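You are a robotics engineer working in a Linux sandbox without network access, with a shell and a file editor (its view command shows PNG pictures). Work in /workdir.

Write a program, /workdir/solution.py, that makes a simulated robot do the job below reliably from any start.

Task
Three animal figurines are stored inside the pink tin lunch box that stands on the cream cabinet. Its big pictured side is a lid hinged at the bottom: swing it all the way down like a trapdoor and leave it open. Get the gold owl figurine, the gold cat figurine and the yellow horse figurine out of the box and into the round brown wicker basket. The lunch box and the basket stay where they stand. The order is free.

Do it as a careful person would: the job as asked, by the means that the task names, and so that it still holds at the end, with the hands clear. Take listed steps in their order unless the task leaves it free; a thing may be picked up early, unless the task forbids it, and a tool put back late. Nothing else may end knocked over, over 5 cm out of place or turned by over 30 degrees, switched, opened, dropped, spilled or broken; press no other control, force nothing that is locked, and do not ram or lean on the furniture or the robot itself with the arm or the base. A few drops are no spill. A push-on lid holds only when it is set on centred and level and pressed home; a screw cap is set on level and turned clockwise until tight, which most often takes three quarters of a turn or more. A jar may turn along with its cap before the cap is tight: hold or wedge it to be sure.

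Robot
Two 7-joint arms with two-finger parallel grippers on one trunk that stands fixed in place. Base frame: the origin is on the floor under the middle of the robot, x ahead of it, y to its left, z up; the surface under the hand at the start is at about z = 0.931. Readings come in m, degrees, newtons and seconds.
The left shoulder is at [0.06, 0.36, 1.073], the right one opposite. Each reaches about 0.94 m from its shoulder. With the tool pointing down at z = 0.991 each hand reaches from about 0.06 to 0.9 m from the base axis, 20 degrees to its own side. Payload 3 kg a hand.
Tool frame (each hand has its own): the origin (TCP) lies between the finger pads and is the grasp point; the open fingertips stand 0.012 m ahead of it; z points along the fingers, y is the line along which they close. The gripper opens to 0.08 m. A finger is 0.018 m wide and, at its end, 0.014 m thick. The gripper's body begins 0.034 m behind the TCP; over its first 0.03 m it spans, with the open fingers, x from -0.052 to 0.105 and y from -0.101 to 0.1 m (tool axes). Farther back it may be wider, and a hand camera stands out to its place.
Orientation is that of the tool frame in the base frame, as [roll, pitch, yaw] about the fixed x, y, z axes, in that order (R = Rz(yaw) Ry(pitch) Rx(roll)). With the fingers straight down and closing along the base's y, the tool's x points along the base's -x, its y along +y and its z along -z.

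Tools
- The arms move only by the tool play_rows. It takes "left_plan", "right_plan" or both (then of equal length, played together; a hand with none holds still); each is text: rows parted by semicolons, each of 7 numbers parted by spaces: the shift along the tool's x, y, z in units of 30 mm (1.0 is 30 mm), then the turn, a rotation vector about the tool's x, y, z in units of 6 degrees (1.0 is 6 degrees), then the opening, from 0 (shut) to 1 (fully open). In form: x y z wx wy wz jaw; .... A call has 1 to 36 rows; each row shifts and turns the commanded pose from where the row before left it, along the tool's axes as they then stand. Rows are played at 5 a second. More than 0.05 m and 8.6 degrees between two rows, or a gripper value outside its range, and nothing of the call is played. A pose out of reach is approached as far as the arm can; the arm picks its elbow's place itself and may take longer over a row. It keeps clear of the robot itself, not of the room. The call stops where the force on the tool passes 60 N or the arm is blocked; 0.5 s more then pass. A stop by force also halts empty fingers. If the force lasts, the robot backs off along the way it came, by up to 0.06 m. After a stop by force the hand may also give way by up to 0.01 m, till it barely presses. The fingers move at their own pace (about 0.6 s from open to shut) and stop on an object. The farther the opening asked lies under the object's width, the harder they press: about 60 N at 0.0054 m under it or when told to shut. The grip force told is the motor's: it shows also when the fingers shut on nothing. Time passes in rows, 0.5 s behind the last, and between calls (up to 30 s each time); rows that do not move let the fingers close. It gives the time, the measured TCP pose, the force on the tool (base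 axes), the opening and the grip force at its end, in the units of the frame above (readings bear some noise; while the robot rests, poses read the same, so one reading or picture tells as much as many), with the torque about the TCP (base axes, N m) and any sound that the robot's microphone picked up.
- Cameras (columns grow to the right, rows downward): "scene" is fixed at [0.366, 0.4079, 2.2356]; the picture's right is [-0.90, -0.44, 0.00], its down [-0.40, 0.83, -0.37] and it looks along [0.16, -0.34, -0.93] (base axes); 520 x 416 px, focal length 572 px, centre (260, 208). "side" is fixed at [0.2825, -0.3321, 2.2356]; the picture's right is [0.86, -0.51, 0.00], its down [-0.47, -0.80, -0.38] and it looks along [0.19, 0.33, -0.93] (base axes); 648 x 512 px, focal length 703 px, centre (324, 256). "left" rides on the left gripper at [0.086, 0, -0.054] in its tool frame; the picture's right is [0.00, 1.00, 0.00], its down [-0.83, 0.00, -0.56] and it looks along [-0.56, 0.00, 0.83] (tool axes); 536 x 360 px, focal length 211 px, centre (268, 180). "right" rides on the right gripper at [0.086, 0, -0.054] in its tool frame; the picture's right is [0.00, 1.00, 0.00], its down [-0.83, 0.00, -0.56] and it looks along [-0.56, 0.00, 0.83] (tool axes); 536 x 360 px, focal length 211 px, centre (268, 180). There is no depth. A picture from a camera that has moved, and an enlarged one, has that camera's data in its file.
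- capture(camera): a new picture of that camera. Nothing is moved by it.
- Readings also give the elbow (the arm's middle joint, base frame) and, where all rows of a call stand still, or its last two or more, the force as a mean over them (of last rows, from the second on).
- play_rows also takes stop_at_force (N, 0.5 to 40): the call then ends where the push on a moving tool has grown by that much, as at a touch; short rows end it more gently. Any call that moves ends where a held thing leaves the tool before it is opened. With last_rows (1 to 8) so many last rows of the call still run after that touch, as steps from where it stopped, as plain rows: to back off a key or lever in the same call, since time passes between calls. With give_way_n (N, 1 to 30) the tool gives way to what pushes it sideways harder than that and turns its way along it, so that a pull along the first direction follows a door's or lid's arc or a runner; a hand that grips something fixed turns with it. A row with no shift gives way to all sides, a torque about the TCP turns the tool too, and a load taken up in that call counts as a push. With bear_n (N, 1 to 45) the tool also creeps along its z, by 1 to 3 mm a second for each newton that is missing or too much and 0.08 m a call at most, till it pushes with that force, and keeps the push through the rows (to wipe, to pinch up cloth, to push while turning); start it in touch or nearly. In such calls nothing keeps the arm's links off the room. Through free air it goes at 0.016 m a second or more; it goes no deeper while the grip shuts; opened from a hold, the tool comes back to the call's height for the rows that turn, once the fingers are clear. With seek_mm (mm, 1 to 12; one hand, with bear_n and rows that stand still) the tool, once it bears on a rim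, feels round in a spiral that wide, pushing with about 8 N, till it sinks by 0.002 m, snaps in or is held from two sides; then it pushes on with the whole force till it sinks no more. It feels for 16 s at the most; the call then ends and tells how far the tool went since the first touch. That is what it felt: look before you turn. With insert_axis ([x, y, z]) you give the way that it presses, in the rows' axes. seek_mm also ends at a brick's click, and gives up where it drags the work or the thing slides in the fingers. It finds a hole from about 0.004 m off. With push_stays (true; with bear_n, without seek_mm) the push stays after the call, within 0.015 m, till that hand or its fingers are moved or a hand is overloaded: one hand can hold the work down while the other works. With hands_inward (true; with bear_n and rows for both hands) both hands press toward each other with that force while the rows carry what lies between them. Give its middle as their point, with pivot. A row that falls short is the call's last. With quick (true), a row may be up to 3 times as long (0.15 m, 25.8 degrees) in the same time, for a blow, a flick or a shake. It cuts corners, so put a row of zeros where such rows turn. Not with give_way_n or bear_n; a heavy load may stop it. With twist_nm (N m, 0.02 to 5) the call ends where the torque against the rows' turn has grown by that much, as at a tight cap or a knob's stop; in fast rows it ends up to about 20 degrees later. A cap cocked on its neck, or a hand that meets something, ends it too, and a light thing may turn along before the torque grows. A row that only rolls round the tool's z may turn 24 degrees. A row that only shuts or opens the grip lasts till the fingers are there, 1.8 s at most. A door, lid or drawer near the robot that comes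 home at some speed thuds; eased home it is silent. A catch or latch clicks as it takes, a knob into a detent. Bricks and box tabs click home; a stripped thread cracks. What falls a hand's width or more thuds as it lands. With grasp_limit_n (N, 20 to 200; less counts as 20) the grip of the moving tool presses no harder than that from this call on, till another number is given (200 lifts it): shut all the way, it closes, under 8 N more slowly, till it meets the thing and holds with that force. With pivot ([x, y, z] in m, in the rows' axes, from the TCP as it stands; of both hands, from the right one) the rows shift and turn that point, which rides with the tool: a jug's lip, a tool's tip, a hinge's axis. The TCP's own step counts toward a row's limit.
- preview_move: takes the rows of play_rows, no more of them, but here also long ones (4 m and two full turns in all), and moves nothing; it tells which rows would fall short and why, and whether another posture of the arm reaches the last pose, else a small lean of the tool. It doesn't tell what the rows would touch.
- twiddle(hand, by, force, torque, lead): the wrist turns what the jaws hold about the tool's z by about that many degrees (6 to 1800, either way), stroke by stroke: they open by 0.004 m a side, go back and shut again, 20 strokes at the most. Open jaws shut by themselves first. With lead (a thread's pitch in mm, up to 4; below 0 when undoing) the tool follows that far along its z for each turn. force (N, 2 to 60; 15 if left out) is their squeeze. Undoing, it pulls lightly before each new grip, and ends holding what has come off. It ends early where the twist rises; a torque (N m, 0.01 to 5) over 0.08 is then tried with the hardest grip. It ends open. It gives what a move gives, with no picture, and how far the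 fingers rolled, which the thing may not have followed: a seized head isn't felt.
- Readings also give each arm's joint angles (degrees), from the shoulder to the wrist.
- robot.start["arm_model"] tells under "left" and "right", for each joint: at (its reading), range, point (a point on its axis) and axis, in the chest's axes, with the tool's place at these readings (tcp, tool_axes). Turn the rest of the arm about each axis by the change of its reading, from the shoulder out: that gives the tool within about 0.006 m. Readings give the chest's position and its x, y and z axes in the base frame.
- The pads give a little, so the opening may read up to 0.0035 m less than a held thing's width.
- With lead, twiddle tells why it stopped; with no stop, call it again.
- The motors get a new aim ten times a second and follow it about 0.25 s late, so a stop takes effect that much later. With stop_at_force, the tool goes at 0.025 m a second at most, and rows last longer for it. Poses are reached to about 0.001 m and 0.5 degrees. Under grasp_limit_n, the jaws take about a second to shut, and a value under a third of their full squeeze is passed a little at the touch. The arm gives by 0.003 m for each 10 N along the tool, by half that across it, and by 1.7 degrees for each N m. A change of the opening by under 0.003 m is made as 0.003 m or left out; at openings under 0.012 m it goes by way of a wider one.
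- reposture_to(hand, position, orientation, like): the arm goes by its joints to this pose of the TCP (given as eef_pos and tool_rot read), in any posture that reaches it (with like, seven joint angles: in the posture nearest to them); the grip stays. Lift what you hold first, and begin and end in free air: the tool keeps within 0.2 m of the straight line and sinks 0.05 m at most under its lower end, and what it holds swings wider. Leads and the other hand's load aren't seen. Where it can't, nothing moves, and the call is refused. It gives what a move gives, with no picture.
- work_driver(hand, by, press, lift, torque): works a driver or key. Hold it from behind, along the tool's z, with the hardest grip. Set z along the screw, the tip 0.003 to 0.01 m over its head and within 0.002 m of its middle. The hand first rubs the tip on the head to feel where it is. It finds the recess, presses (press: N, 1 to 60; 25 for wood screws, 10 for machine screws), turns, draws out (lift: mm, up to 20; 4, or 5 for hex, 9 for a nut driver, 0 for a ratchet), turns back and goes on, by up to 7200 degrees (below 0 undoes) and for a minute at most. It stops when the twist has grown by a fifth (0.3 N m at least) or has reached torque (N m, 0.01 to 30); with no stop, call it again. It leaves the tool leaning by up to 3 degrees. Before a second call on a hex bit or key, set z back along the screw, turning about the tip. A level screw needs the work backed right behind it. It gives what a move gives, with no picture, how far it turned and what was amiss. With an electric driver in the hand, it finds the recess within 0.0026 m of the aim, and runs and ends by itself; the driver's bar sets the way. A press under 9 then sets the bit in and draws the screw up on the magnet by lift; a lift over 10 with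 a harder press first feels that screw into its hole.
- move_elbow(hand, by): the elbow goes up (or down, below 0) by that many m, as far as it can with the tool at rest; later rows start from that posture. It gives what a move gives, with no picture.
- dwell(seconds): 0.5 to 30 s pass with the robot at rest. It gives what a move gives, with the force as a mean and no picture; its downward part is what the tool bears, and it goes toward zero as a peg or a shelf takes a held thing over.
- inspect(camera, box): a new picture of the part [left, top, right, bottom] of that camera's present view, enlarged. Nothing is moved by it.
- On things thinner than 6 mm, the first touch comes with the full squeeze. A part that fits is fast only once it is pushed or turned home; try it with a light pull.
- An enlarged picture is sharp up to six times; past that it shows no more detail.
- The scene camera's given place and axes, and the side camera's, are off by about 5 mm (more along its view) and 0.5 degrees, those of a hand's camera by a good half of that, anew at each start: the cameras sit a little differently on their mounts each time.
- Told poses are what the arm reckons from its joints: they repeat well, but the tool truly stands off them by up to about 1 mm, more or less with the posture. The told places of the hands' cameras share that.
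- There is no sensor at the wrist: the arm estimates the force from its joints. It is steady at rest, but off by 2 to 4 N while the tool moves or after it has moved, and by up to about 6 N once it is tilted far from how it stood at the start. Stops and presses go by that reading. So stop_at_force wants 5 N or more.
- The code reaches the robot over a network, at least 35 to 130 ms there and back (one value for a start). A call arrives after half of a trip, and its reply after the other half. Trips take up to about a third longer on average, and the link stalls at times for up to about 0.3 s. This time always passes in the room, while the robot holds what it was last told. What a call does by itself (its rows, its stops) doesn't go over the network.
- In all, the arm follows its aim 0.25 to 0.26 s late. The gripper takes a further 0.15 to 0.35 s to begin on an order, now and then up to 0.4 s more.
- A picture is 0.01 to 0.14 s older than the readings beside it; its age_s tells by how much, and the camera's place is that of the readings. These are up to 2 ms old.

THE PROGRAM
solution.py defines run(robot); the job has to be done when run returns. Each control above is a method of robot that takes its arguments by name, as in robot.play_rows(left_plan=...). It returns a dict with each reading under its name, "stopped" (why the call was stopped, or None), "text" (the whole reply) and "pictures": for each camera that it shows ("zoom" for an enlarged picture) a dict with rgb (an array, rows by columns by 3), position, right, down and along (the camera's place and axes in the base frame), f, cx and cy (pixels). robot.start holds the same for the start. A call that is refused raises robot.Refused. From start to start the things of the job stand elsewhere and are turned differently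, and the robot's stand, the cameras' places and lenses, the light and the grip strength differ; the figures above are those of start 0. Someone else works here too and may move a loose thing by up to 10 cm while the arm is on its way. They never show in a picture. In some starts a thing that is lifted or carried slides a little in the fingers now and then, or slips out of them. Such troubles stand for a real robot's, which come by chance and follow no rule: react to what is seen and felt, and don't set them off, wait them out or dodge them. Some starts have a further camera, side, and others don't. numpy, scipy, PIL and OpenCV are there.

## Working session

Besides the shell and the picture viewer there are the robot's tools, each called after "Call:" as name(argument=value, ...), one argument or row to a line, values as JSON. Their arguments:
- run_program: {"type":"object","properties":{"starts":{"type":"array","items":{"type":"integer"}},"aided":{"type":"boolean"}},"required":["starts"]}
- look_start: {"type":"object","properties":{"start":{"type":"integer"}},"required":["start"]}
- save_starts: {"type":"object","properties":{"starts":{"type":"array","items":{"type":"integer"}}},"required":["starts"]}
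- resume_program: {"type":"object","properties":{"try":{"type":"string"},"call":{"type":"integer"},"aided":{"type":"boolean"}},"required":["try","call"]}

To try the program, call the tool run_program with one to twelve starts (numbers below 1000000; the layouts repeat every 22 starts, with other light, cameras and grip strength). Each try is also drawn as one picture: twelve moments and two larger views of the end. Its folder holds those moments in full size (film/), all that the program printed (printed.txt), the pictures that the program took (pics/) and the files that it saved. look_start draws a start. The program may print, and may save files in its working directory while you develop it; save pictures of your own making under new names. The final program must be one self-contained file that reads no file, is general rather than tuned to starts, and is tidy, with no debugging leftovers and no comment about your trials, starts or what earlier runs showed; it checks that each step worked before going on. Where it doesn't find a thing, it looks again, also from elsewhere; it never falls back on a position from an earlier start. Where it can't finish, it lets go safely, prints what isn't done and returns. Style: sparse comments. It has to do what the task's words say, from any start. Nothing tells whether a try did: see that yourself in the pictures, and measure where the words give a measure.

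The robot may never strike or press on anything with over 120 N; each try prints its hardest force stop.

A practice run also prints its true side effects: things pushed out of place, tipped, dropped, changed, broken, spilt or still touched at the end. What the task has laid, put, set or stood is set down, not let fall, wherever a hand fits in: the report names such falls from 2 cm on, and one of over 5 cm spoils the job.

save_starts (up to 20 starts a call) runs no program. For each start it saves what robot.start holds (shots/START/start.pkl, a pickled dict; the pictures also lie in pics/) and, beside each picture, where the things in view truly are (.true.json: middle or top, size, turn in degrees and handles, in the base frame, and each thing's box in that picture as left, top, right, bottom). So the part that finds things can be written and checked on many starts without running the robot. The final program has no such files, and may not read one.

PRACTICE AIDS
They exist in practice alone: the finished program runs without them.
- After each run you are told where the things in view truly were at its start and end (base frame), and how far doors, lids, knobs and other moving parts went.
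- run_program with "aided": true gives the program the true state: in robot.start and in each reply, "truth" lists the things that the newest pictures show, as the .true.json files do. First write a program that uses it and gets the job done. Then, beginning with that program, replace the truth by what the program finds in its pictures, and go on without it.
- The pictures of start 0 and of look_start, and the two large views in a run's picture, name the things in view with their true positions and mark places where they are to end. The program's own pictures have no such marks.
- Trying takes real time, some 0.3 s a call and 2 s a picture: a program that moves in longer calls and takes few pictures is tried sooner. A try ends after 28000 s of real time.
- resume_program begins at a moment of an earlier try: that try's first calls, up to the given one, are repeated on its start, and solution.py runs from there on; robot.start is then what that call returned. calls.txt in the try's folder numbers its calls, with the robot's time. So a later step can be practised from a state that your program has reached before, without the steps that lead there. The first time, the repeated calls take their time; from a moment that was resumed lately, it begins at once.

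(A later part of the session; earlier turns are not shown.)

```bash
cd /workdir && cat dev/p5_plan.py
```

```text
# ---------------------------------------------------------------- planning the lid and the transfers

LIFTS = (0.026, 0.018, 0.01)


def lid_stroke(box, lean, aside, flip):
    """Tool poses and openings: into the gap behind the lid, then down with the lid resting on the near finger."""
    hinge = box.frame[:3, 3] + aside * box.frame[:3, 1]
    length = box.LID * box.scale

    def tool(tip, tilt):
        return aim(tip + TIP * box.up_lid(tilt), -box.up_lid(tilt), flip * box.frame[:3, 1])

    lid_edge = hinge + length * box.up_lid(box.angle) + 0.002 * box.up_lid(box.angle - 90)
    box_edge = hinge + box.scale * box.frame[:3, :3] @ (box.FRONT, 0, box.TOP)
    inward = box.up_lid(lean - 90)
    play = min(((box_edge - lid_edge) @ inward - FINGER) / 2, 0.008)
    opening = 0.022
    middle = lid_edge + (play - opening / 2) * inward
    poses = [tool(middle + back * box.up_lid(lean), lean) for back in (0.05, 0.008, -0.013)]
    openings = [opening] * 3
    # Half way down the hand stands still and the opening fingers lower the lid; this keeps the palm off the top.
    first, halfway, opened, last = np.clip(box.angle + np.array([8, 8, 18, 18]), (0, 35, 45, 82.5), 82.5)
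    stages = [(first, lean, opening, 0.016), (halfway, 40, opening, 0.016), (opened, 40, FULL_OPEN, 0.016),
              (opened, 40, FULL_OPEN, 0.016), (last, 35, FULL_OPEN, 0.012)]
    for before, after, count in zip(stages, stages[1:], (10, 10, 3, 14)):
        for angle, tilt, opening, depth in np.linspace(before, after, count):
            edge = hinge + length * box.up_lid(angle) - 0.002 * box.up_lid(angle - 90)
            poses.append(tool(edge - depth * box.up_lid(tilt) + opening / 2 * box.up_lid(tilt - 90), tilt))
            openings.append(opening)
    return poses, openings


def plan_lid(rig, room):
    """The lean, place and flip for the lid's stroke, the hand for it and the posture to begin in."""
    options = list(product((10, 18, 25), (0.04, -0.04, 0.075, -0.075), (1, -1)))
    paths = np.array([lid_stroke(room.box, *option)[0] for option in options])[:, [0, 2, 5, 9, 12, 22, 30, 35, 39]]
    bare = replace(room, with_lid=False)
    gaps = bare.clearance(paths[:, :-2], PALM).min(1)
    costs = 0.04 * np.array(options)[:, 0] + 5 * np.maximum(1 - gaps / 0.015, 0) ** 2
    index, hand, posture = rig.choose(bare, paths, costs)
    return options[index], hand, posture


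@dataclass
class Transfer:
    """One pick and place, as poses of the tool."""
    hand: str
    posture: np.ndarray
    ready: np.ndarray
    grasp: np.ndarray
    width: float
    opening: float
    cost: float
    lifted_posture: np.ndarray
    way: list = None
    goal: np.ndarray = None
    fall: float = 0.0
    basket: Basket = None  # where the basket stood when a goal in it was chosen


def backed_off(tools, by=0.06):
    return shifted(tools, -by * tools[..., :3, 2])


def grasp_poses(figure, from_above):
    """Tool poses that grip the upright figurine, each with the width there and a cost."""
    axes = figure.frame[:3, :3]
    for grip in figure.shape.grips:
        point = figure.frame[:3, 3] + figure.scale * axes @ grip.point
        if from_above:
            step, leans, shorts = 15.0, range(-30, 31, 10), (0.0, 0.004)
        else:
            step, leans, shorts = 7.5, (*range(-85, -39, 5), *range(40, 86, 5)), (-0.002, 0.001)
        closings = heading(np.arange(0, 180, step)) if grip.across is None else [axes @ grip.across]
        for closing, sign, lean, short in product(closings, (1, -1), leans, shorts):
            y = sign * closing
            z = turn(y, lean) @ unit(y * y[2] - UP)
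            yield aim(point - short * z, z, np.cross(y, z)), grip.width * figure.scale, grip.cost + 150 * short


def plain_grasps(room, figure, from_above):
    """Grasps of an upright figurine at which the hand fits in, as arrays: tool poses, widths, openings and costs."""
    tools, widths, costs = map(np.array, zip(*grasp_poses(figure, from_above)))
    others = room.without(figure.name)
    ways = np.stack([backed_off(tools, by) for by in (0, 0.015, 0.035, 0.06)], 1)
    palm = np.minimum(room.clearance(ways, PALM).min(1),
                      (room.shelf_distance(to_world(ways, PALM[:, :3])) - PALM[:, 3]).min((1, 2)) / 2.5)
    openings, best = np.zeros(len(tools)), np.full(len(tools), -1.0)
    for width, play in product(set(widths), (0.002, 0.003, 0.004, 0.006, 0.010)):
        some = np.flatnonzero((widths == width) & (palm > 0.002))
        fingers = others.clearance(ways[some, :3], finger_balls(width + 2 * play)).min(1, initial=1)
        better = np.minimum(fingers, play) > best[some]
        best[some[better]], openings[some[better]] = np.minimum(fingers, play)[better], width + 2 * play
    costs = costs + 4 * np.maximum(1 - palm / 0.012, 0) ** 2 + 4 * np.maximum(1 - best / 0.007, 0) ** 2
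    keep = [i for i in np.argsort(costs) if best[i] > 0]
    return tools[keep], widths[keep], openings[keep], costs[keep]


def contacts(figure, tools):
    """The figurine's skin in each tool's frame, and for each finger: where it would touch, the normal there, how
    far out it has to pass, and a cost that grows near the pad's edge and if the figurine meets the palm."""
    seen = np.linalg.inv(tools) @ figure.frame
    points = to_world(seen, figure.shape.skin * figure.scale).astype(np.float32)
    x, y, z = np.moveaxis(points, -1, 0)
    sides = np.array([y, -y]) - ((np.abs(x) > 0.009) | (z > TIP - 0.002))
    reach = sides - 0.6 * np.maximum(-0.007 - z, 0)
    weights = np.exp(np.maximum(reach - reach.max(-1, keepdims=True), -0.02) / 0.001)
    weights /= weights.sum(-1, keepdims=True)
    touches = np.einsum("snp,npi->sni", weights, points)
    touches[..., 1] = reach.max(-1) * [[1], [-1]]
    normals = np.einsum("nij,snj->sni", seen[:, :3, :3], weights @ figure.shape.normals)
    costs = (300 * np.maximum(np.abs(touches[..., ::2]) - 0.004, 0).sum(-1)
             + 0.4e6 * np.maximum(touches[..., 2] - 0.001, 0) ** 2
             + 500 * np.maximum(-0.031 - (z + (np.abs(x) > 0.025)).min(-1), 0) + 50 * (reach.max(-1).sum(0) < 0.005))
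    return points, touches, normals / np.maximum(norm(normals), 0.8)[..., None], sides.max(-1), costs


def pinch(figure, depth, tools):
    """Centres the tools on what lies between their fingers. A grip costs more the less it holds, and if the
    figurine can't hang down from it by the given depth."""
    points, touches, normals, sides, costs = contacts(figure, tools)
    line, middle = unit(touches[0] - touches[1] + 0.002 * EY), touches[..., 1].mean(0)
    openings = 2 * (sides - [middle, -middle]).max(0) + 0.008
    costs = (costs.sum(0) + 12 * (3 - line[:, 1] - ((normals[0] - normals[1]) * line).sum(-1))
             + 25 * norm((figure.middle - tools[:, :3, 3])[:, :2]) + 1000 * np.maximum(openings - FULL_OPEN, 0)
             + 150 * np.maximum(depth - (0.85 * points[..., 2] + 0.5 * np.abs(points[..., 0])).max(-1), 0))
    return (shifted(tools, middle[:, None] * tools[:, :3, 1]), (touches[0] - touches[1])[:, 1],
            np.clip(openings, 0, FULL_OPEN), costs)


def hook(figure, box, tools):
    """Sets the inner finger of the open hand beside the figurine, as far behind it as can be."""
    _, touches, normals, sides, costs = contacts(figure, tools)
    inward = tools[:, :3, 1] @ box.frame[:3, 0]
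    inner, sign = ((inward < 0).astype(int), np.arange(len(tools))), np.sign(inward)
    costs = costs[inner] + 30 * (1 - sign * normals[inner][:, 1]) + 30 * np.maximum(0.75 - np.abs(inward), 0)
    aside = sign * (sides[inner] + 0.003 - FULL_OPEN / 2)
    return shifted(tools, aside[:, None] * tools[:, :3, 1]), 0 * aside, np.full(len(tools), FULL_OPEN), costs


def bred_grasps(room, figure, fitted, random):
    """Holds of any kind, bred from random ones, for a figurine that lies or stands in a corner."""
    def rated(tools):
        tools, widths, openings, costs = fitted(tools)
        ways = np.stack([shifted(tools, 0.003 * UP), *(backed_off(tools, by) for by in (0, 0.02, 0.05))], 1)
        opened = hand[:, :3] + openings[:, None, None, None] / 2 * np.outer(sides, EY)
        gaps = others.distance(to_world(ways, opened)) - hand[:, 3]
        least = gaps.min((1, 2))
        costs += 8 * np.clip(1 - least / 0.006, 0, 1.5) ** 2 + 100 * np.maximum(0.001 - gaps, 0).sum((1, 2))
        return [tools, widths, openings, costs, least]

    others, count = room.without(figure.name), 3000
    hand = np.vstack([PALM, finger_balls(0)])
    sides = np.sign(hand[:, 1]) * (np.arange(len(hand)) >= len(PALM))
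    yaws = random.uniform(-1, 1, count) * (70 if room.box.holds(figure) else 180)
    axes = (room.box.frame[:3, :3] @ turn(UP, yaws) @ turn(EY, random.uniform(90, 180, count))
            @ turn(UP, random.normal(0, 15, count) + random.choice((0, 180), count)))
    best = rated(pose(random.choice(figure.shape.skin * figure.scale, count) @ figure.frame[:3, :3].T
                      + figure.frame[:3, 3], axes))
    for count, step in zip(np.geomspace(500, 150, 24).astype(int), np.geomspace(1, 0.2, 24)):
        order = np.argsort(best[3])[:count]
        best = [column[order] for column in best]
        for _ in range(2):
            tried = rated(best[0] @ pose(random.normal(0, 0.003 * step, (count, 3)),
                                         turn(random.normal(0, 7 * step, (count, 3)), 1)))
            better = tried[3] < best[3]
            for column, new in zip(best, tried):
                column[better] = new[better]
    keep = [i for i in np.argsort(best[3]) if best[4][i] > 0 and best[3][i] < 16]
    return [column[keep] for column in best[:4]]


def reachable_grasps(rig, room, grasps):
    """The best grasps for each hand and each lean of the tool."""
    tools, widths, openings, costs = (column[:300] for column in grasps)
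    if not len(tools):
        return []
    paths = np.stack([backed_off(tools), tools, shifted(tools, 0.015 * UP)], 1)
    kinds = np.round(np.column_stack([tools[:, 2, 0] * 10, tools[:, 2, 3] * 500]))
    found = []
    for hand in HANDS:
        first, last, cost = rig.best_postures(room, hand, paths)
        cost, taken = cost + costs, []
        for i in np.argsort(cost)[:np.isfinite(cost).sum()]:
            if taken.count(tuple(kinds[i])) < 2:
                taken.append(tuple(kinds[i]))
                found.append(Transfer(hand, first[i], paths[i, 0], tools[i], widths[i], openings[i], cost[i], last[i]))
    return sorted(found, key=lambda transfer: transfer.cost)


def in_hand(figure, tool):
    balls = figure.balls()
    return np.column_stack([to_local(tool, balls[:, :3]), balls[:, 3]])


def resting(tools, load, level):
    """The tool poses raised or lowered so that the load just touches the level."""
    lowest = (to_world(tools, load[:, :3])[..., 2] - load[:, 3]).min(-1)
    return shifted(tools, np.multiply.outer(level - lowest, UP))


def basket_spots(room, figure, anywhere):
    """Places on the basket's floor, with costs: near the wall and close up, to leave room for the rest."""
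    basket = room.basket
    ring = (basket.TAPER * basket.radius - basket.WALL - 0.03) * heading(np.arange(0, 360, 20.0))
    spots = basket.foot + np.vstack([ring, 1.17 * ring, 0.5 * ring[::2], np.zeros(3)])
    costs = np.repeat((0, 0.5, 1.5, 2), (18, 18, 9, 1))
    inside = [other.balls() for other in room.without(figure.name).figures.values() if basket.holds(other)]
    if inside:
        gap = balls_distance(spots * (1, 1, 0), np.vstack(inside) * (1, 1, 0, 1)) - figure.shape.foot_radius
        costs += 150 * np.maximum(0.008 - gap, 0) + 100 * np.maximum(gap - 0.01, 0) * (len(inside) == 1)
    keep = np.flatnonzero(costs < costs.min() + (3 if anywhere else 0.45))
    keep = keep[::1 + len(keep) // (20 if anywhere else 8)]
    return spots[keep], costs[keep]


def basket_goals(rig, room, figure, transfer, spots, spot_costs):
    """Ways to end the transfer in the basket, with the figurine as low and as upright as the hand allows."""
    basket, others = room.basket, room.without(figure.name)
    load = in_hand(figure, transfer.grasp)
    hand = np.vstack([PALM + (0, 0, 0, 0.003), finger_balls(transfer.width + 0.012) + (0, 0, 0, 0.001), load])
    grasp, middle = transfer.grasp[:3, :3], to_local(transfer.grasp, figure.middle)
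    axis = grasp.T @ figure.frame[:3, 2]
    plumb = aim(np.zeros(3), -UP, np.cross(UP, grasp[:, 1]))[:3, :3]
    tilted = [grasp] if figure.upright else plumb @ turn(EY, np.array([-32, -16, 0, 16, 32]))
    options = list(product(tilted, range(-160, 161, 20), range(len(spots))))
    options = [options[i] for i in rig.random.permutation(len(options))[:400]]
    axes = turn(UP, [yaw for _, yaw, _ in options]) @ np.array([axes for axes, _, _ in options])
    tools = resting(pose(spots[[spot for _, _, spot in options]] - axes @ middle, axes), load,
                    basket.foot[2] + basket.FLOOR)
    costs = np.array([spot_costs[spot] + 0.004 * abs(yaw) for _, yaw, spot in options]) + 1 - axes[:, 2] @ axis
    found, waiting = [], np.flatnonzero(rig.arms[transfer.hand].within_reach(tools))
    outside = replace(others, basket=None, figures={}).clearance(tools[waiting], PALM, floors=False)
    costs[waiting] += 3 * np.maximum(1 - outside / 0.02, 0) ** 2
    waiting = waiting[outside > 0.005]
    for fall in (0, 0.003, 0.006, 0.009, 0.012, 0.016, 0.022, 0.03, 0.038):
        raised = shifted(tools[waiting], fall * UP)
        fits = Room(room.table, basket=basket).clearance(raised, hand, floors=False) > 0
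        fits[fits] = others.clearance(raised[fits], hand, floors=False) > 0
        found += [replace(transfer, goal=goal, fall=fall, basket=basket, cost=transfer.cost + cost + 250 * fall)
                  for goal, cost in zip(raised[fits], costs[waiting[fits]])]
        waiting = waiting[~fits]
        if len(found) > 30:
            break
    return found


def ways_to_basket(room, figure, transfer):
    """Corner points of the carry: straight across, round the box's corner, or over the box."""
    load = in_hand(figure, transfer.grasp)
    ends = np.array([transfer.grasp, transfer.goal])
    up, over = resting(ends, load, room.basket.foot[2] + room.basket.height + 0.02)
    start, end = to_local(room.box.frame, ends[:, :3, 3])
    corner = between(up, over, 2)[0]
    corner[:2, 3] = to_world(room.box.frame, np.array([(min(start[0], -0.13), end[1], 0)]))[0, :2]
    high = resting(ends, load, room.table + 0.235)
    return [([up, between(up, over, 2)[0], over], 0.0), ([up, corner, over], 0.3), ([*high, over], 1.5)]


def best_carry(rig, room, figure, transfers):
    """The cheapest of the transfers whose way is clear for load, hand and arm."""
    others, best = room.without(figure.name), None
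    transfers = sorted(transfers, key=lambda transfer: transfer.cost)
    for first in range(0, len(transfers), 90):
        if best and best.cost < transfers[first].cost + 0.7:
            break
        for hand in HANDS:
            batch, paths = [], []
            for transfer in transfers[first:first + 90]:
                if transfer.hand != hand:
                    continue
                corners = [transfer.grasp, *transfer.way, transfer.goal]
                path = np.array([step for a, b in zip(corners, corners[1:]) for step in between(a, b, 10)])
                load = in_hand(figure, transfer.grasp)
                palm, gaps = (others.clearance(path, balls, floors=False) for balls in (PALM, load))
                if palm.min() > min(palm[0] - 0.002, 0.001) and gaps.min() > min(gaps[0], 0) - 0.001:
                    tight = 4 * max(1 - np.minimum(palm, gaps)[-31:-10].min() / 0.028, 0) ** 2
                    batch.append(replace(transfer, cost=transfer.cost + tight))
                    paths.append(path[1::2])
            if batch:
                starts = np.array([transfer.lifted_posture for transfer in batch])
                costs = rig.track(others, hand, starts, np.array(paths))[2] + [transfer.cost for transfer in batch]
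                if costs.min() < (best.cost if best else np.inf):
                    best = replace(batch[costs.argmin()], cost=costs.min())
    return best


def plan_to_basket(rig, room, figure, grasps, anywhere):
    spots = basket_spots(room, figure, anywhere)
    goals = [goal for transfer in grasps for goal in basket_goals(rig, room, figure, transfer, *spots)]
    goals = sorted(goals, key=lambda transfer: transfer.cost)[:300]
    return best_carry(rig, room, figure, [replace(goal, way=way, cost=goal.cost + cost)
                                          for goal in goals for way, cost in ways_to_basket(room, figure, goal)])


def plan_to_lid(rig, room, figure, grasps):
    """Draws the figurine out onto the open lid, where it can be gripped from above."""
    box, options = room.box, []
    side = np.sign(to_local(box.frame, room.basket.foot)[1])
    inward = to_local(box.frame, figure.balls()[:, :3])[:, 0].max()
    outward = -np.clip(inward + 0.027, 0, 0.13) * box.frame[:3, 0]
    # A foot that touches the lid's edge would take the box along, so it is swung inward before the lift.
    swing = turn(box.frame[:3, 1], -5 * (figure.upright and box.holds(figure) and inward < 0.055))
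    spots = ((0.125, 0.045, 0), (0.125, 0, 0.3), (0.10, 0.045, 0.8), (0.125, -0.045, 1))
    for transfer, (out, aside, cost), yaw, lift in product(grasps[:16], spots, (0, -20, 20), LIFTS):
        spot = to_world(box.lid_frame(), box.scale * np.array([(0.002, side * aside, out)]))[0]
        grasp, axes = transfer.grasp, turn(UP, yaw) @ transfer.grasp[:3, :3]
        goal = resting(pose(spot - axes @ to_local(grasp, figure.middle), axes), in_hand(figure, grasp), spot[2])
        swung = pose(grasp[:3, 3] + 0.003 * UP, swing @ grasp[:3, :3])
        way = [swung, shifted(swung, (lift - 0.003) * UP), shifted(grasp, max(lift, 0.016) * UP + outward),
               shifted(goal, 0.02 * UP)]
        options.append(replace(transfer, way=way, goal=goal, cost=transfer.cost + cost + 0.01 * abs(yaw) - 60 * lift))
    return best_carry(rig, room, figure, options)


def plan_forward(rig, room, figure, grasps):
    """Draws a figurine from the back of the box to its front, when the hand has no room to lift it."""
    balls = figure.balls()
    by = (to_local(room.box.frame, balls[:, :3])[:, 0] - balls[:, 3]).min() - 0.005
    options = []
    for transfer, aside in product(grasps[:16] if by > 0.006 else [], (0, -0.4, 0.4)):
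        ends = [transfer.grasp, shifted(transfer.grasp, by * room.box.frame[:3, :3] @ (-1, aside, 0))]
        cost = 1 + 30 * abs(to_local(room.box.frame, ends[1][:3, 3])[1])
        options.append(replace(transfer, way=[shifted(end, 0.003 * UP) for end in ends], goal=ends[1],
                               cost=transfer.cost + cost))
    return best_carry(rig, room, figure, options)


def plan_stage(rig, room, figure, grasps):
    grasps = reachable_grasps(rig, room, grasps)
    staged = plan_to_lid(rig, room, figure, grasps)
    return plan_forward(rig, room, figure, grasps) if not staged and room.box.holds(figure) else staged


def plan_transfer(rig, room, figure, bold):
    """Into the basket if the hand can get low enough there with it, else to a better place on the lid."""
    direct, staged, inside = None, None, room.box.holds(figure)
    if not inside:
        grasps = (reachable_grasps(rig, room, plain_grasps(room, figure, True)) if figure.upright else
                  reachable_grasps(rig, room, bred_grasps(room, figure, room.basket.height - 0.03, rig.random))[:24])
        for anywhere in (False, True):
            direct = plan_to_basket(rig, room, figure, grasps, anywhere) or direct
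            if direct and direct.fall < (0.017 if anywhere else 0.01):
                return direct
        if direct and (bold or norm(figure.middle - room.box.point(-0.12, 0, 0.03)) < 0.06):
            return direct
    if figure.upright:
        staged = plan_stage(rig, room, figure, plain_grasps(room, figure, False))
    if not staged and (bold or not inside):
        staged = plan_stage(rig, room, figure, bred_grasps(room, figure, 0, rig.random))
    if not (staged or direct):
        raise Stuck(f"no way found to take the {figure.name}")
    return staged or direct


def plan_onward(rig, room, figure, transfer):
    """A new way into the basket for a figurine that is already held."""
    held = replace(transfer, grasp=rig.tool(transfer.hand), lifted_posture=rig.joints(transfer.hand))
    onward = plan_to_basket(rig, room, figure, [held], True)
    if not onward:
        raise Trouble("the basket can't be reached with this grip")
    return onward


def plan_retreat(room, tool, opening):
    """Two steps up or back, whichever leaves the hand more room."""
    balls, ways = np.vstack([PALM, finger_balls(opening)]), []
    for first in (shifted(tool, 0.055 * UP), backed_off(tool, 0.055)):
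        for second in (shifted(first, 0.04 * UP), backed_off(first, 0.04)):
            gaps = room.clearance(np.array(between(tool, first, 6) + between(first, second, 3)), balls)
            ways.append((np.minimum(gaps, 0.01).sum(), [first, second]))
    return max(ways, key=SCORE)[1]


def plan_views(rig, room, mount, target, radius, elevation):
    """A hand and two postures in which its camera sees the surroundings of the target from different sides."""
    cameras, costs = [], []
    bearings = np.arange(90, 270, 15) + rig.random.uniform(0, 15)
    distance = np.clip(2.3 * radius, 0.23, 0.34)
    for bearing, height, farther, roll in product(bearings, (25, 38, 52, 68), (0, 0.04), (0, 180)):
        away = room.box.frame[:3, :3] @ turn(UP, bearing) @ turn(EY, -height)
        camera = aim(target + (distance + farther) * away[:, 0], -away[:, 0], turn(away[:, 0], roll) @ -away[:, 1])
        cameras.append(camera @ pose(np.zeros(3), turn(EX, -8)))
        costs.append(0.02 * abs(height - elevation) + 0.005 * abs(bearing - 180) + 5 * farther)
    tools = np.array(cameras) @ np.linalg.inv(mount)
    eyes = np.array(cameras)[:, :3, 3]
    keep = ((room.clearance(tools, HAND_OUTLINE) > 0.035)
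            & (room.shelf_distance(np.linspace(eyes, target, 8)[:-1]).min(0) > 0.02))
    tools, eyes, costs = tools[keep], eyes[keep], np.array(costs)[keep]
    marks = np.vstack([target, target + 0.6 * radius * heading(np.arange(0, 360, 45.0))])
    shown = replace(room, figures={}).shows(np.repeat(eyes, len(marks), 0), np.tile(marks, (len(eyes), 1)))
    costs -= 4 * shown.reshape(len(eyes), -1).mean(1)
    apart = np.degrees(norm(unit(eyes - target)[:, None] - unit(eyes - target)))
    offers = [(np.inf, None, None)]
    for hand in HANDS if len(tools) else ():
        q, _, cost = rig.best_postures(room, hand, tools[:, None], 6)
        cost += costs + 0.5 * rig.parked(hand)
        pairs = cost[:, None] + cost + 0.15 * np.maximum(42 - apart, 0) + 0.004 * norm(q[:, None] - q)
        pair = q[list(np.unravel_index(pairs.argmin(), pairs.shape))]
        offers.append((pairs.min(), hand, pair[np.argsort(norm(pair - rig.joints(hand)))]))
    cost, hand, postures = min(offers, key=SCORE)
    if not np.isfinite(cost):
        raise Trouble("no clear place to look from")
    return hand, postures
```

```bash
cd /workdir && cat dev/p8_job.py; cat dev/p7_watch.py
```

```text
# ---------------------------------------------------------------- the job

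TURN = 3  # setbacks after which another figurine gets its turn


class Job:
    def __init__(self, robot):
        self.rig = Rig(robot)
        self.watch = Watch(self.rig)
        self.room = self.watch.room
        self.lookouts = {hand: self.rig.joints(hand) for hand in HANDS}
        self.setbacks = dict.fromkeys(("lid", *SHAPES), 0.0)
        self.troubles = {}

    def survey(self):
        """Looks round from where the hands are, and if that fails from other places."""
        for share in (0, 0.3, 0.15, 0.6):
            try:
                return self.watch.survey()
            except Trouble:
                for hand in sorted(HANDS, key=self.rig.parked):
                    with suppress(Trouble):
                        self.rig.travel(self.room, hand, share * PARKED + (1 - share) * self.lookouts[hand])
        return self.watch.survey()

    def lid_is_open(self):
        return self.room.box is not None and self.room.box.angle > 84

    def open_lid(self):
        rig, room = self.rig, self.room
        option, hand, posture = plan_lid(rig, room)
        rig.bring(room, hand, posture)
        self.watch.check(self.watch.glance(hand))
        (above, near, inside, *arc), openings = lid_stroke(room.box, *option)
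        rig.set_opening(hand, openings[0])
        for aside in (0, 0.002, -0.002, 0.004):
            shift = aside * room.box.frame[:3, 0]
            rig.move(hand, [shifted(near, shift)], speed=0.06)
            rig.follow(hand, [shifted(inside, shift)], speed=0.015, stop_at_force=6)
            if rig.short_of(hand, shifted(inside, shift)) < 0.005:
                break
        else:
            rig.move(hand, [above], openings=[FULL_OPEN])
            raise Astray("the finger didn't get behind the lid")
        rig.follow(hand, arc, speed=0.05, openings=openings[3:])
        out = shifted(rig.tool(hand), -0.02 * room.box.frame[:3, 0])
        rig.follow(hand, [out], speed=0.012)
        rig.follow(hand, [shifted(out, 0.12 * UP)])
        room.box = replace(room.box, angle=88)
        self.watch.examine(room.box.point(0.02, 0, 0), 0.11)

    def in_basket(self, name):
        return name in self.room.figures and self.room.basket.holds(self.room.figures[name])

    def advance(self, name):
        """Takes a figurine one stage on: out onto the lid, or into the basket."""
        if name in self.watch.missing:
            self.watch.search(name)
            return
        transfer = plan_transfer(self.rig, self.room, self.room.figures[name], bold=self.setbacks[name] >= TURN)
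        self.rig.bring(self.room, transfer.hand, transfer.posture)
        transfer = self.line_up(name, transfer)
        try:
            self.grip(name, transfer)
            self.carry(name, transfer)
        finally:
            self.let_go(name, transfer.hand)
        self.confirm(name, transfer.hand)

    def line_up(self, name, transfer):
        """Looks at the figurine once more and centres the fingers on it."""
        rig, watch, hand, planned = self.rig, self.watch, transfer.hand, self.room.figures[name]
        rig.move(hand, [transfer.ready])
        watch.check(watch.glance(hand))
        score, seen = watch.compare(planned, [watch.look(hand, planned.middle, 0.07)], 0.003)
        grasp = seen.frame @ np.linalg.inv(planned.frame) @ transfer.grasp
        off = to_local(transfer.grasp, grasp[:3, 3])
        if score < LIKELY or abs(off[1]) > 0.004 or norm(off) > 0.008:
            watch.lose(name)
            raise Trouble(f"the {name} isn't where it was")
        shift = off[1] * transfer.grasp[:3, 1]
        self.room.figures[name] = planned.shifted(shift)
        return replace(transfer, grasp=shifted(transfer.grasp, shift),
                       way=[shifted(transfer.way[0], shift), *transfer.way[1:]])

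    def grip(self, name, transfer):
        rig, hand = self.rig, transfer.hand
        rig.set_opening(hand, transfer.opening)
        rig.move(hand, [backed_off(transfer.grasp, 0.04)], speed=0.06)
        rig.follow(hand, [transfer.grasp], speed=0.025, stop_at_force=7)
        arrived = rig.short_of(hand, transfer.grasp) < 0.005
        if arrived:
            rig.set_opening(hand, 0, grasp_limit_n=40)
        least = transfer.width - 0.008 if transfer.basket else 0
        if not (arrived and max(least, 0.004) < rig.width(hand) < transfer.width + 0.006):
            self.watch.lose(name)
            raise Trouble(f"the {name} wasn't gripped")

    def carry(self, name, transfer):
        rig, room, hand, figure = self.rig, self.room, transfer.hand, self.room.figures[name]
        hold = np.linalg.inv(rig.tool(hand)) @ figure.frame
        trail = [rig.tool(hand)]

        def go(way):
            for corner in way:
                rig.move(hand, [corner], speed=0.06 if rig.short_of(hand, corner) < 0.1 else 0.12)
                trail.append(corner)

        def held():
            return replace(figure, frame=rig.tool(hand) @ hold)

        try:
            go(transfer.way)
            if transfer.basket:
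                room.figures[name] = held()
                self.watch.check_basket(self.watch.glance(hand))
                if norm(room.basket.foot - transfer.basket.foot) > 0.01:
                    transfer = plan_onward(rig, room, held(), transfer)
                    go(transfer.way)
                    room.figures[name] = held()
                    self.watch.check_basket(self.watch.glance(hand))
                shift = room.basket.foot - transfer.basket.foot
                go([shifted(transfer.way[-1], shift)])
                transfer = replace(transfer, goal=shifted(transfer.goal, shift))
            self.set_down(hand, transfer.goal, 0.001 if transfer.fall else 0.004)
            room.figures[name] = held()
        except Trouble:
            rig.settle()
            if rig.width(hand) > 0.003:
                rig.follow(hand, trail[:0:-1], speed=0.08)
                rig.follow(hand, trail[:1], stop_at_force=8)
            room.figures[name] = held()
            self.watch.lose(name)
            raise

    def set_down(self, hand, goal, beyond):
        rig = self.rig
        for _ in range(3):
            before = rig.short_of(hand, goal)
            if before > 0.02:
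                rig.follow(hand, [shifted(goal, 0.012 * UP)], speed=0.025, stop_at_force=7)
            if rig.width(hand) < 0.003:
                raise Trouble("the figurine slipped from the fingers")
            if rig.short_of(hand, goal) < 0.02:
                rig.follow(hand, [shifted(goal, -beyond * UP)], speed=0.012, stop_at_force=6)
                return
            if before - rig.short_of(hand, goal) < 0.006:
                break
        raise Trouble("something is in the way where the figurine should stand")

    def let_go(self, name, hand):
        rig = self.rig
        rig.set_opening(hand, rig.width(hand) + 0.012 if rig.opening[hand] == 0 else rig.opening[hand])
        rig.follow(hand, plan_retreat(self.room.without(name), rig.tool(hand), rig.opening[hand]), speed=0.08)
        rig.set_opening(hand, FULL_OPEN)

    def confirm(self, name, hand):
        figure = self.room.figures[name]
        view = self.watch.look(hand, figure.middle, 0.08)
        score, _ = self.watch.compare(figure, [view], 0.003)
        if score < LIKELY:
            self.watch.lose(name)
        self.watch.check([self.watch.look(hand)])

    def undone(self):
        return ["lid"] * (not self.lid_is_open()) + [name for name in SHAPES if not self.in_basket(name)]

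    def rank(self, name):
        """The lid comes first. Figurines that give trouble take turns; lost ones and those outside go ahead."""
        figure = self.room.figures.get(name)
        return name != "lid", self.setbacks[name] // TURN, 1 + self.room.box.holds(figure) if figure else 0

    def work(self):
        for hand in HANDS:
            self.watch.calibrate(hand)
        self.survey()
        while self.undone():
            name = min(self.undone(), key=self.rank)
            if self.setbacks[name] >= 4 * TURN:
                return
            try:
                if name == "lid":
                    self.open_lid()
                else:
                    self.advance(name)
                self.setbacks[name] += 0.25
            except Trouble as why:
                self.troubles[name] = why
                self.setbacks[name] += TURN if isinstance(why, Stuck) else 1
                if isinstance(why, Astray):
                    self.survey()

    def finish(self):
        for hand in HANDS:
            try:
                self.rig.park(self.room, hand)
            except Trouble as why:
                print(f"The {hand} arm isn't drawn back: {why}.")
        for name in self.undone():
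            lack = "the lid isn't open" if name == "lid" else f"the {name} isn't in the basket"
            print(f"Not done: {lack} ({self.troubles.get(name, 'not got to')}).")


def run(robot):
    job = Job(robot)
    try:
        job.work()
    except Trouble as why:
        print(f"Giving up: {why}.")
    job.finish()
# ---------------------------------------------------------------- keeping track of the room

LID_ANGLES = (5, 8, 12, 16, 20, 88)
SURE, LIKELY = 0.45, 0.3


class Watch:
    """Finds the things of the job and keeps the room up to date."""

    def __init__(self, rig):
        self.rig = rig
        self.room = Room(ROUGH_TOP)
        self.lenses = rig.robot.start["pictures"]
        self.mount = np.linalg.inv(rig.tool("left")) @ camera_frame(self.lenses["left"])
        self.offsets = np.zeros((len(CAMERAS), 6))
        self.doubt = spread([0.004, 0.004, 0.008, 0.6, 0.6, 0.4] * 2, [0.002, 0.002, 0.004, 0.2, 0.2, 0.2] * 2)
        self.whites = {}
        self.missing = {}

    def look(self, camera, target=None, radius=None):
        """A new view; with a target, a hand camera's view of it, enlarged."""
        lens = self.lenses[camera]
        low, high = np.zeros(2), np.array(lens["rgb"].shape[1::-1])
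        if target is not None:
            local = to_local(self.rig.tool(camera) @ self.mount, target)
            scale = lens["f"] / max(local[2], 0.02)
            middle = (lens["cx"], lens["cy"]) + scale * local[:2]
            low, high = np.clip(middle - scale * radius, 0, high - 60), np.clip(middle + scale * radius, 60, high)
        picture = self.rig.call("inspect", camera=camera, box=[int(side) for side in (*low, *high)])["pictures"]["zoom"]
        view = View(camera, picture, self.rig.balls_before(camera))
        view.frame = view.corrected(self.offsets[view.index])
        if self.whites.get(view.index) is None:
            top = lattice(pose(ROUGH_TOP * UP), np.arange(0.4, 0.85, 0.015), np.arange(-0.4, 0.3, 0.015))
            self.whites[view.index] = view.commonest_tone(top)
        if self.whites[view.index] is None:
            view.free[:] = 0
        else:
            view.tones -= self.whites[view.index]
        return view

    def with_cameras(self, thing, *sigmas):
        return Fit(thing, block_diag(spread(*sigmas), self.doubt), self.offsets)

    def calibrate(self, hand):
        """Finds how the hand's camera sits on its mount, from where it sees the fingers."""
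        view = self.look(hand)
        view.free[:] = 1
        fingers = self.with_cameras(Fingers(self.rig.tool(hand), self.rig.width(hand)), 0.0002)
        fit = best_fit(fingers, [view], Room(0), (0.005, 0.003, 0.002, 0.0015), 12, 0.95)
        if fit.share > 0.85:
            self.offsets, self.doubt = fit.offsets, fit.covariance[1:, 1:]

    def align(self, view):
        """Finds how a fixed camera sits on its mount, from where it sees the box."""
        prior = self.with_cameras(self.room.box, 0.001, 0.001, 0.001, 0.2, 0.003, 0.5)
        fit = best_fit(prior, [view], self.room, MEDIUM, 40, 0.9)
        if fit.share > 0.6 and fit.count > 25:
            self.offsets = fit.offsets
        view.frame = view.corrected(self.offsets[view.index])

    def take_box(self, fits, views, least):
        fit = max((fit for fit in fits if fit.thing.angle > 2.5), key=MERIT, default=None)
        if not fit or fit.share < least:
            raise Astray("the lunch box wasn't found")
        for view in views:
            view.frame = view.corrected(fit.offsets[view.index])
        self.room.move_box(fit.thing)
        return fit

    def find_box(self, views):
        bare = Room(self.room.table)
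        guess = guess_box(views, self.room)
        rough = best_fit(Fit(guess, spread(0.02, 0.02, 0.007, 8, 0.01, 0.01)), views, bare, WIDE, 8).thing
        self.take_box([fit_edges(self.with_cameras(replace(rough, angle=angle), 0.03, 0.03, 0.01, 8, 0.03, 2),
                                 views, bare, NARROW) for angle in LID_ANGLES], views, 0.4)

    def measure_box(self, close, views, least):
        box, fits = self.room.box, []
        for angle in sorted(LID_ANGLES, key=lambda angle: abs(angle - box.angle)):
            prior = self.with_cameras(replace(box, angle=angle), 0.015, 0.015, 0.007, 3, 0.02, 2)
            fits.append(best_fit(prior, close, self.room, MEDIUM, 10, 0.82))
            if fits[-1].share > 0.82 and fits[-1].thing.angle > 2.5:
                break
        self.offsets = self.take_box(fits, views, least).offsets

    def find_basket(self, views, least=0.45):
        fits = []
        for guess in guess_baskets(views, self.room):
            prior = Fit(guess, spread(0.02, 0.02, 0.003, 0.004))
            fits.append(best_fit(prior, views, self.room, (0.02, 0.012, 0.006, 0.004), 8, 0.75))
            if fits[-1].merit > 0.6:
                break
        fit = max(fits, key=MERIT)
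        if fit.merit < least:
            raise Astray("the basket wasn't found")
        self.room.move_basket(fit.thing)

    def find_furniture(self, views):
        steep = [view for view in views if CAMERAS[view.index] in HANDS or view.frame[2, 2] < -0.75]
        frame = shifted(self.room.box.frame, -Box.HINGE * UP)
        self.room.shelf, self.room.top, self.room.edges = find_shelf(steep, frame), frame, find_top(steep, frame)

    def survey(self):
        """Finds box, basket and furniture from afar, then measures the box from close by."""
        room, first_time = self.room, not (self.missing or self.room.figures)
        self.rig.settle()
        far = [self.look(camera) for camera in self.lenses]
        if first_time:
            room.box, room.table = None, ROUGH_TOP
        self.find_box(far)
        if first_time:
            self.find_furniture(far)
        self.find_basket(far, 0.25)
        wide, close = self.two_views(room.box.point(-0.03, 0, 0.1), 0.17, 50)
        try:
            self.measure_box(close, far + wide, 0.78)
        except Astray:
            self.find_box(wide)
            self.measure_box(close, far + wide, 0.65)
        for view in far:
            if CAMERAS[view.index] not in HANDS:
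                self.align(view)
        self.find_basket(far + wide)
        if first_time:
            self.find_furniture(far)
            self.missing = {name: Figure(name, pose(room.box.point(0.03, 0, 0))) for name in SHAPES}

    def two_views(self, target, radius, elevation):
        """Wide and enlarged views of the target from two sides."""
        hand, postures = plan_views(self.rig, self.room, self.mount, target, radius, elevation)
        wide, close = [], []
        for posture in postures:
            self.rig.bring(self.room, hand, posture)
            self.rig.settle()
            wide.append(self.look(hand))
            close.append(self.look(hand, target, radius))
        return wide, close

    def far_views(self):
        return [self.look(camera) for camera in self.lenses if camera not in HANDS]

    def track(self, thing, middle, play, views):
        """Fits a thing anew, with the fixed cameras' help if the views leave doubt. Returns the fit and the views."""
        fit = refit(thing, play, [view for view in views if norm(view.eye - middle) < 0.4], self.room)
        if fit.merit < 0.55:
            views = views + self.far_views()
            fit = refit(thing, play, views, self.room)
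        return fit, views

    def check_box(self, views):
        room, play = self.room, spread(0.008, 0.005, 0.0005, 2, 0.001, 1)
        fit, views = self.track(room.box, room.box.point(0, 0, 0.08), play, views)
        if fit.count < 25:
            return
        if fit.share < 0.7:
            swung = max((fit_edges(Fit(replace(room.box, angle=angle), play), views, room, NARROW)
                         for angle in range(8, 89, 8)), key=MERIT)
            fit = swung if swung.merit > fit.merit + 0.15 else fit
        if fit.share < 0.55:
            raise Astray("the lunch box isn't as expected")
        room.move_box(fit.thing)

    def check_basket(self, views):
        basket = self.room.basket
        fit, views = self.track(basket, basket.foot + basket.height * UP, spread(0.012, 0.012, 0.001, 0.001), views)
        if fit.share > 0.5:
            self.room.move_basket(fit.thing)
        elif fit.count > 25:
            self.find_basket(views)

    def check(self, views):
        self.check_box(views)
        self.check_basket(views)

    def glance(self, hand):
        self.rig.settle()
        return [self.look(hand)]

    def lose(self, name):
        self.missing[name] = self.room.figures.pop(name)

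    def compare(self, figure, views, play):
        maps = [clues(view, figure.name, self.room, figure.middle) for view in views]
        return refine_figure(figure, views, maps, self.room, play)

    def examine(self, place, radius):
        """Looks at a place: checks the figurines known there and tries to find the missing ones."""
        room, hints = self.room, []
        target = np.append(place[:2], room.table + 0.045)
        wide, close = self.two_views(target, radius, 25 if radius < 0.12 else 50)
        self.check(wide)
        for name, figure in list(room.figures.items()):
            if norm(figure.middle - target) < radius and in_sight(figure, close, room):
                score, room.figures[name] = self.compare(figure, close, 0.004)
                if score < LIKELY:
                    self.lose(name)
        for name in sorted(self.missing):
            score, figure = find_figure(name, self.missing[name].scale, close, room, target, radius)
            if score > SURE and radius < 0.12:
                room.figures[name] = figure
                del self.missing[name]
            elif score > LIKELY:
                hints.append(figure.middle)
        return hints

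    def search(self, name):
        """Looks for a missing figurine where it was last, then in the basket, in the box and all over the top."""
        room, last = self.room, self.missing[name]
        front, back, right = room.edges
        inside = room.box.point(0.02, 0, 0)
        zones = lattice(room.top, np.linspace(front, back, 5)[1::2], np.linspace(right, 0.2, 5)[1::2]).reshape(-1, 3)
        places = [(inside, 0.11), (room.basket.foot, 0.09)]
        places.sort(key=lambda place: norm(place[0] - last.middle))
        places.insert(int(room.box.holds(last) or room.basket.holds(last)), (last.middle, 0.19))
        places += [(zone, 0.22) for zone in zones[np.argsort(norm(zones - last.middle))]]
        for place, radius in places:
            for hint in self.examine(place, radius):
                self.examine(hint, 0.08)
            if name in room.figures:
                return
        raise Stuck(f"the {name} wasn't found")
```

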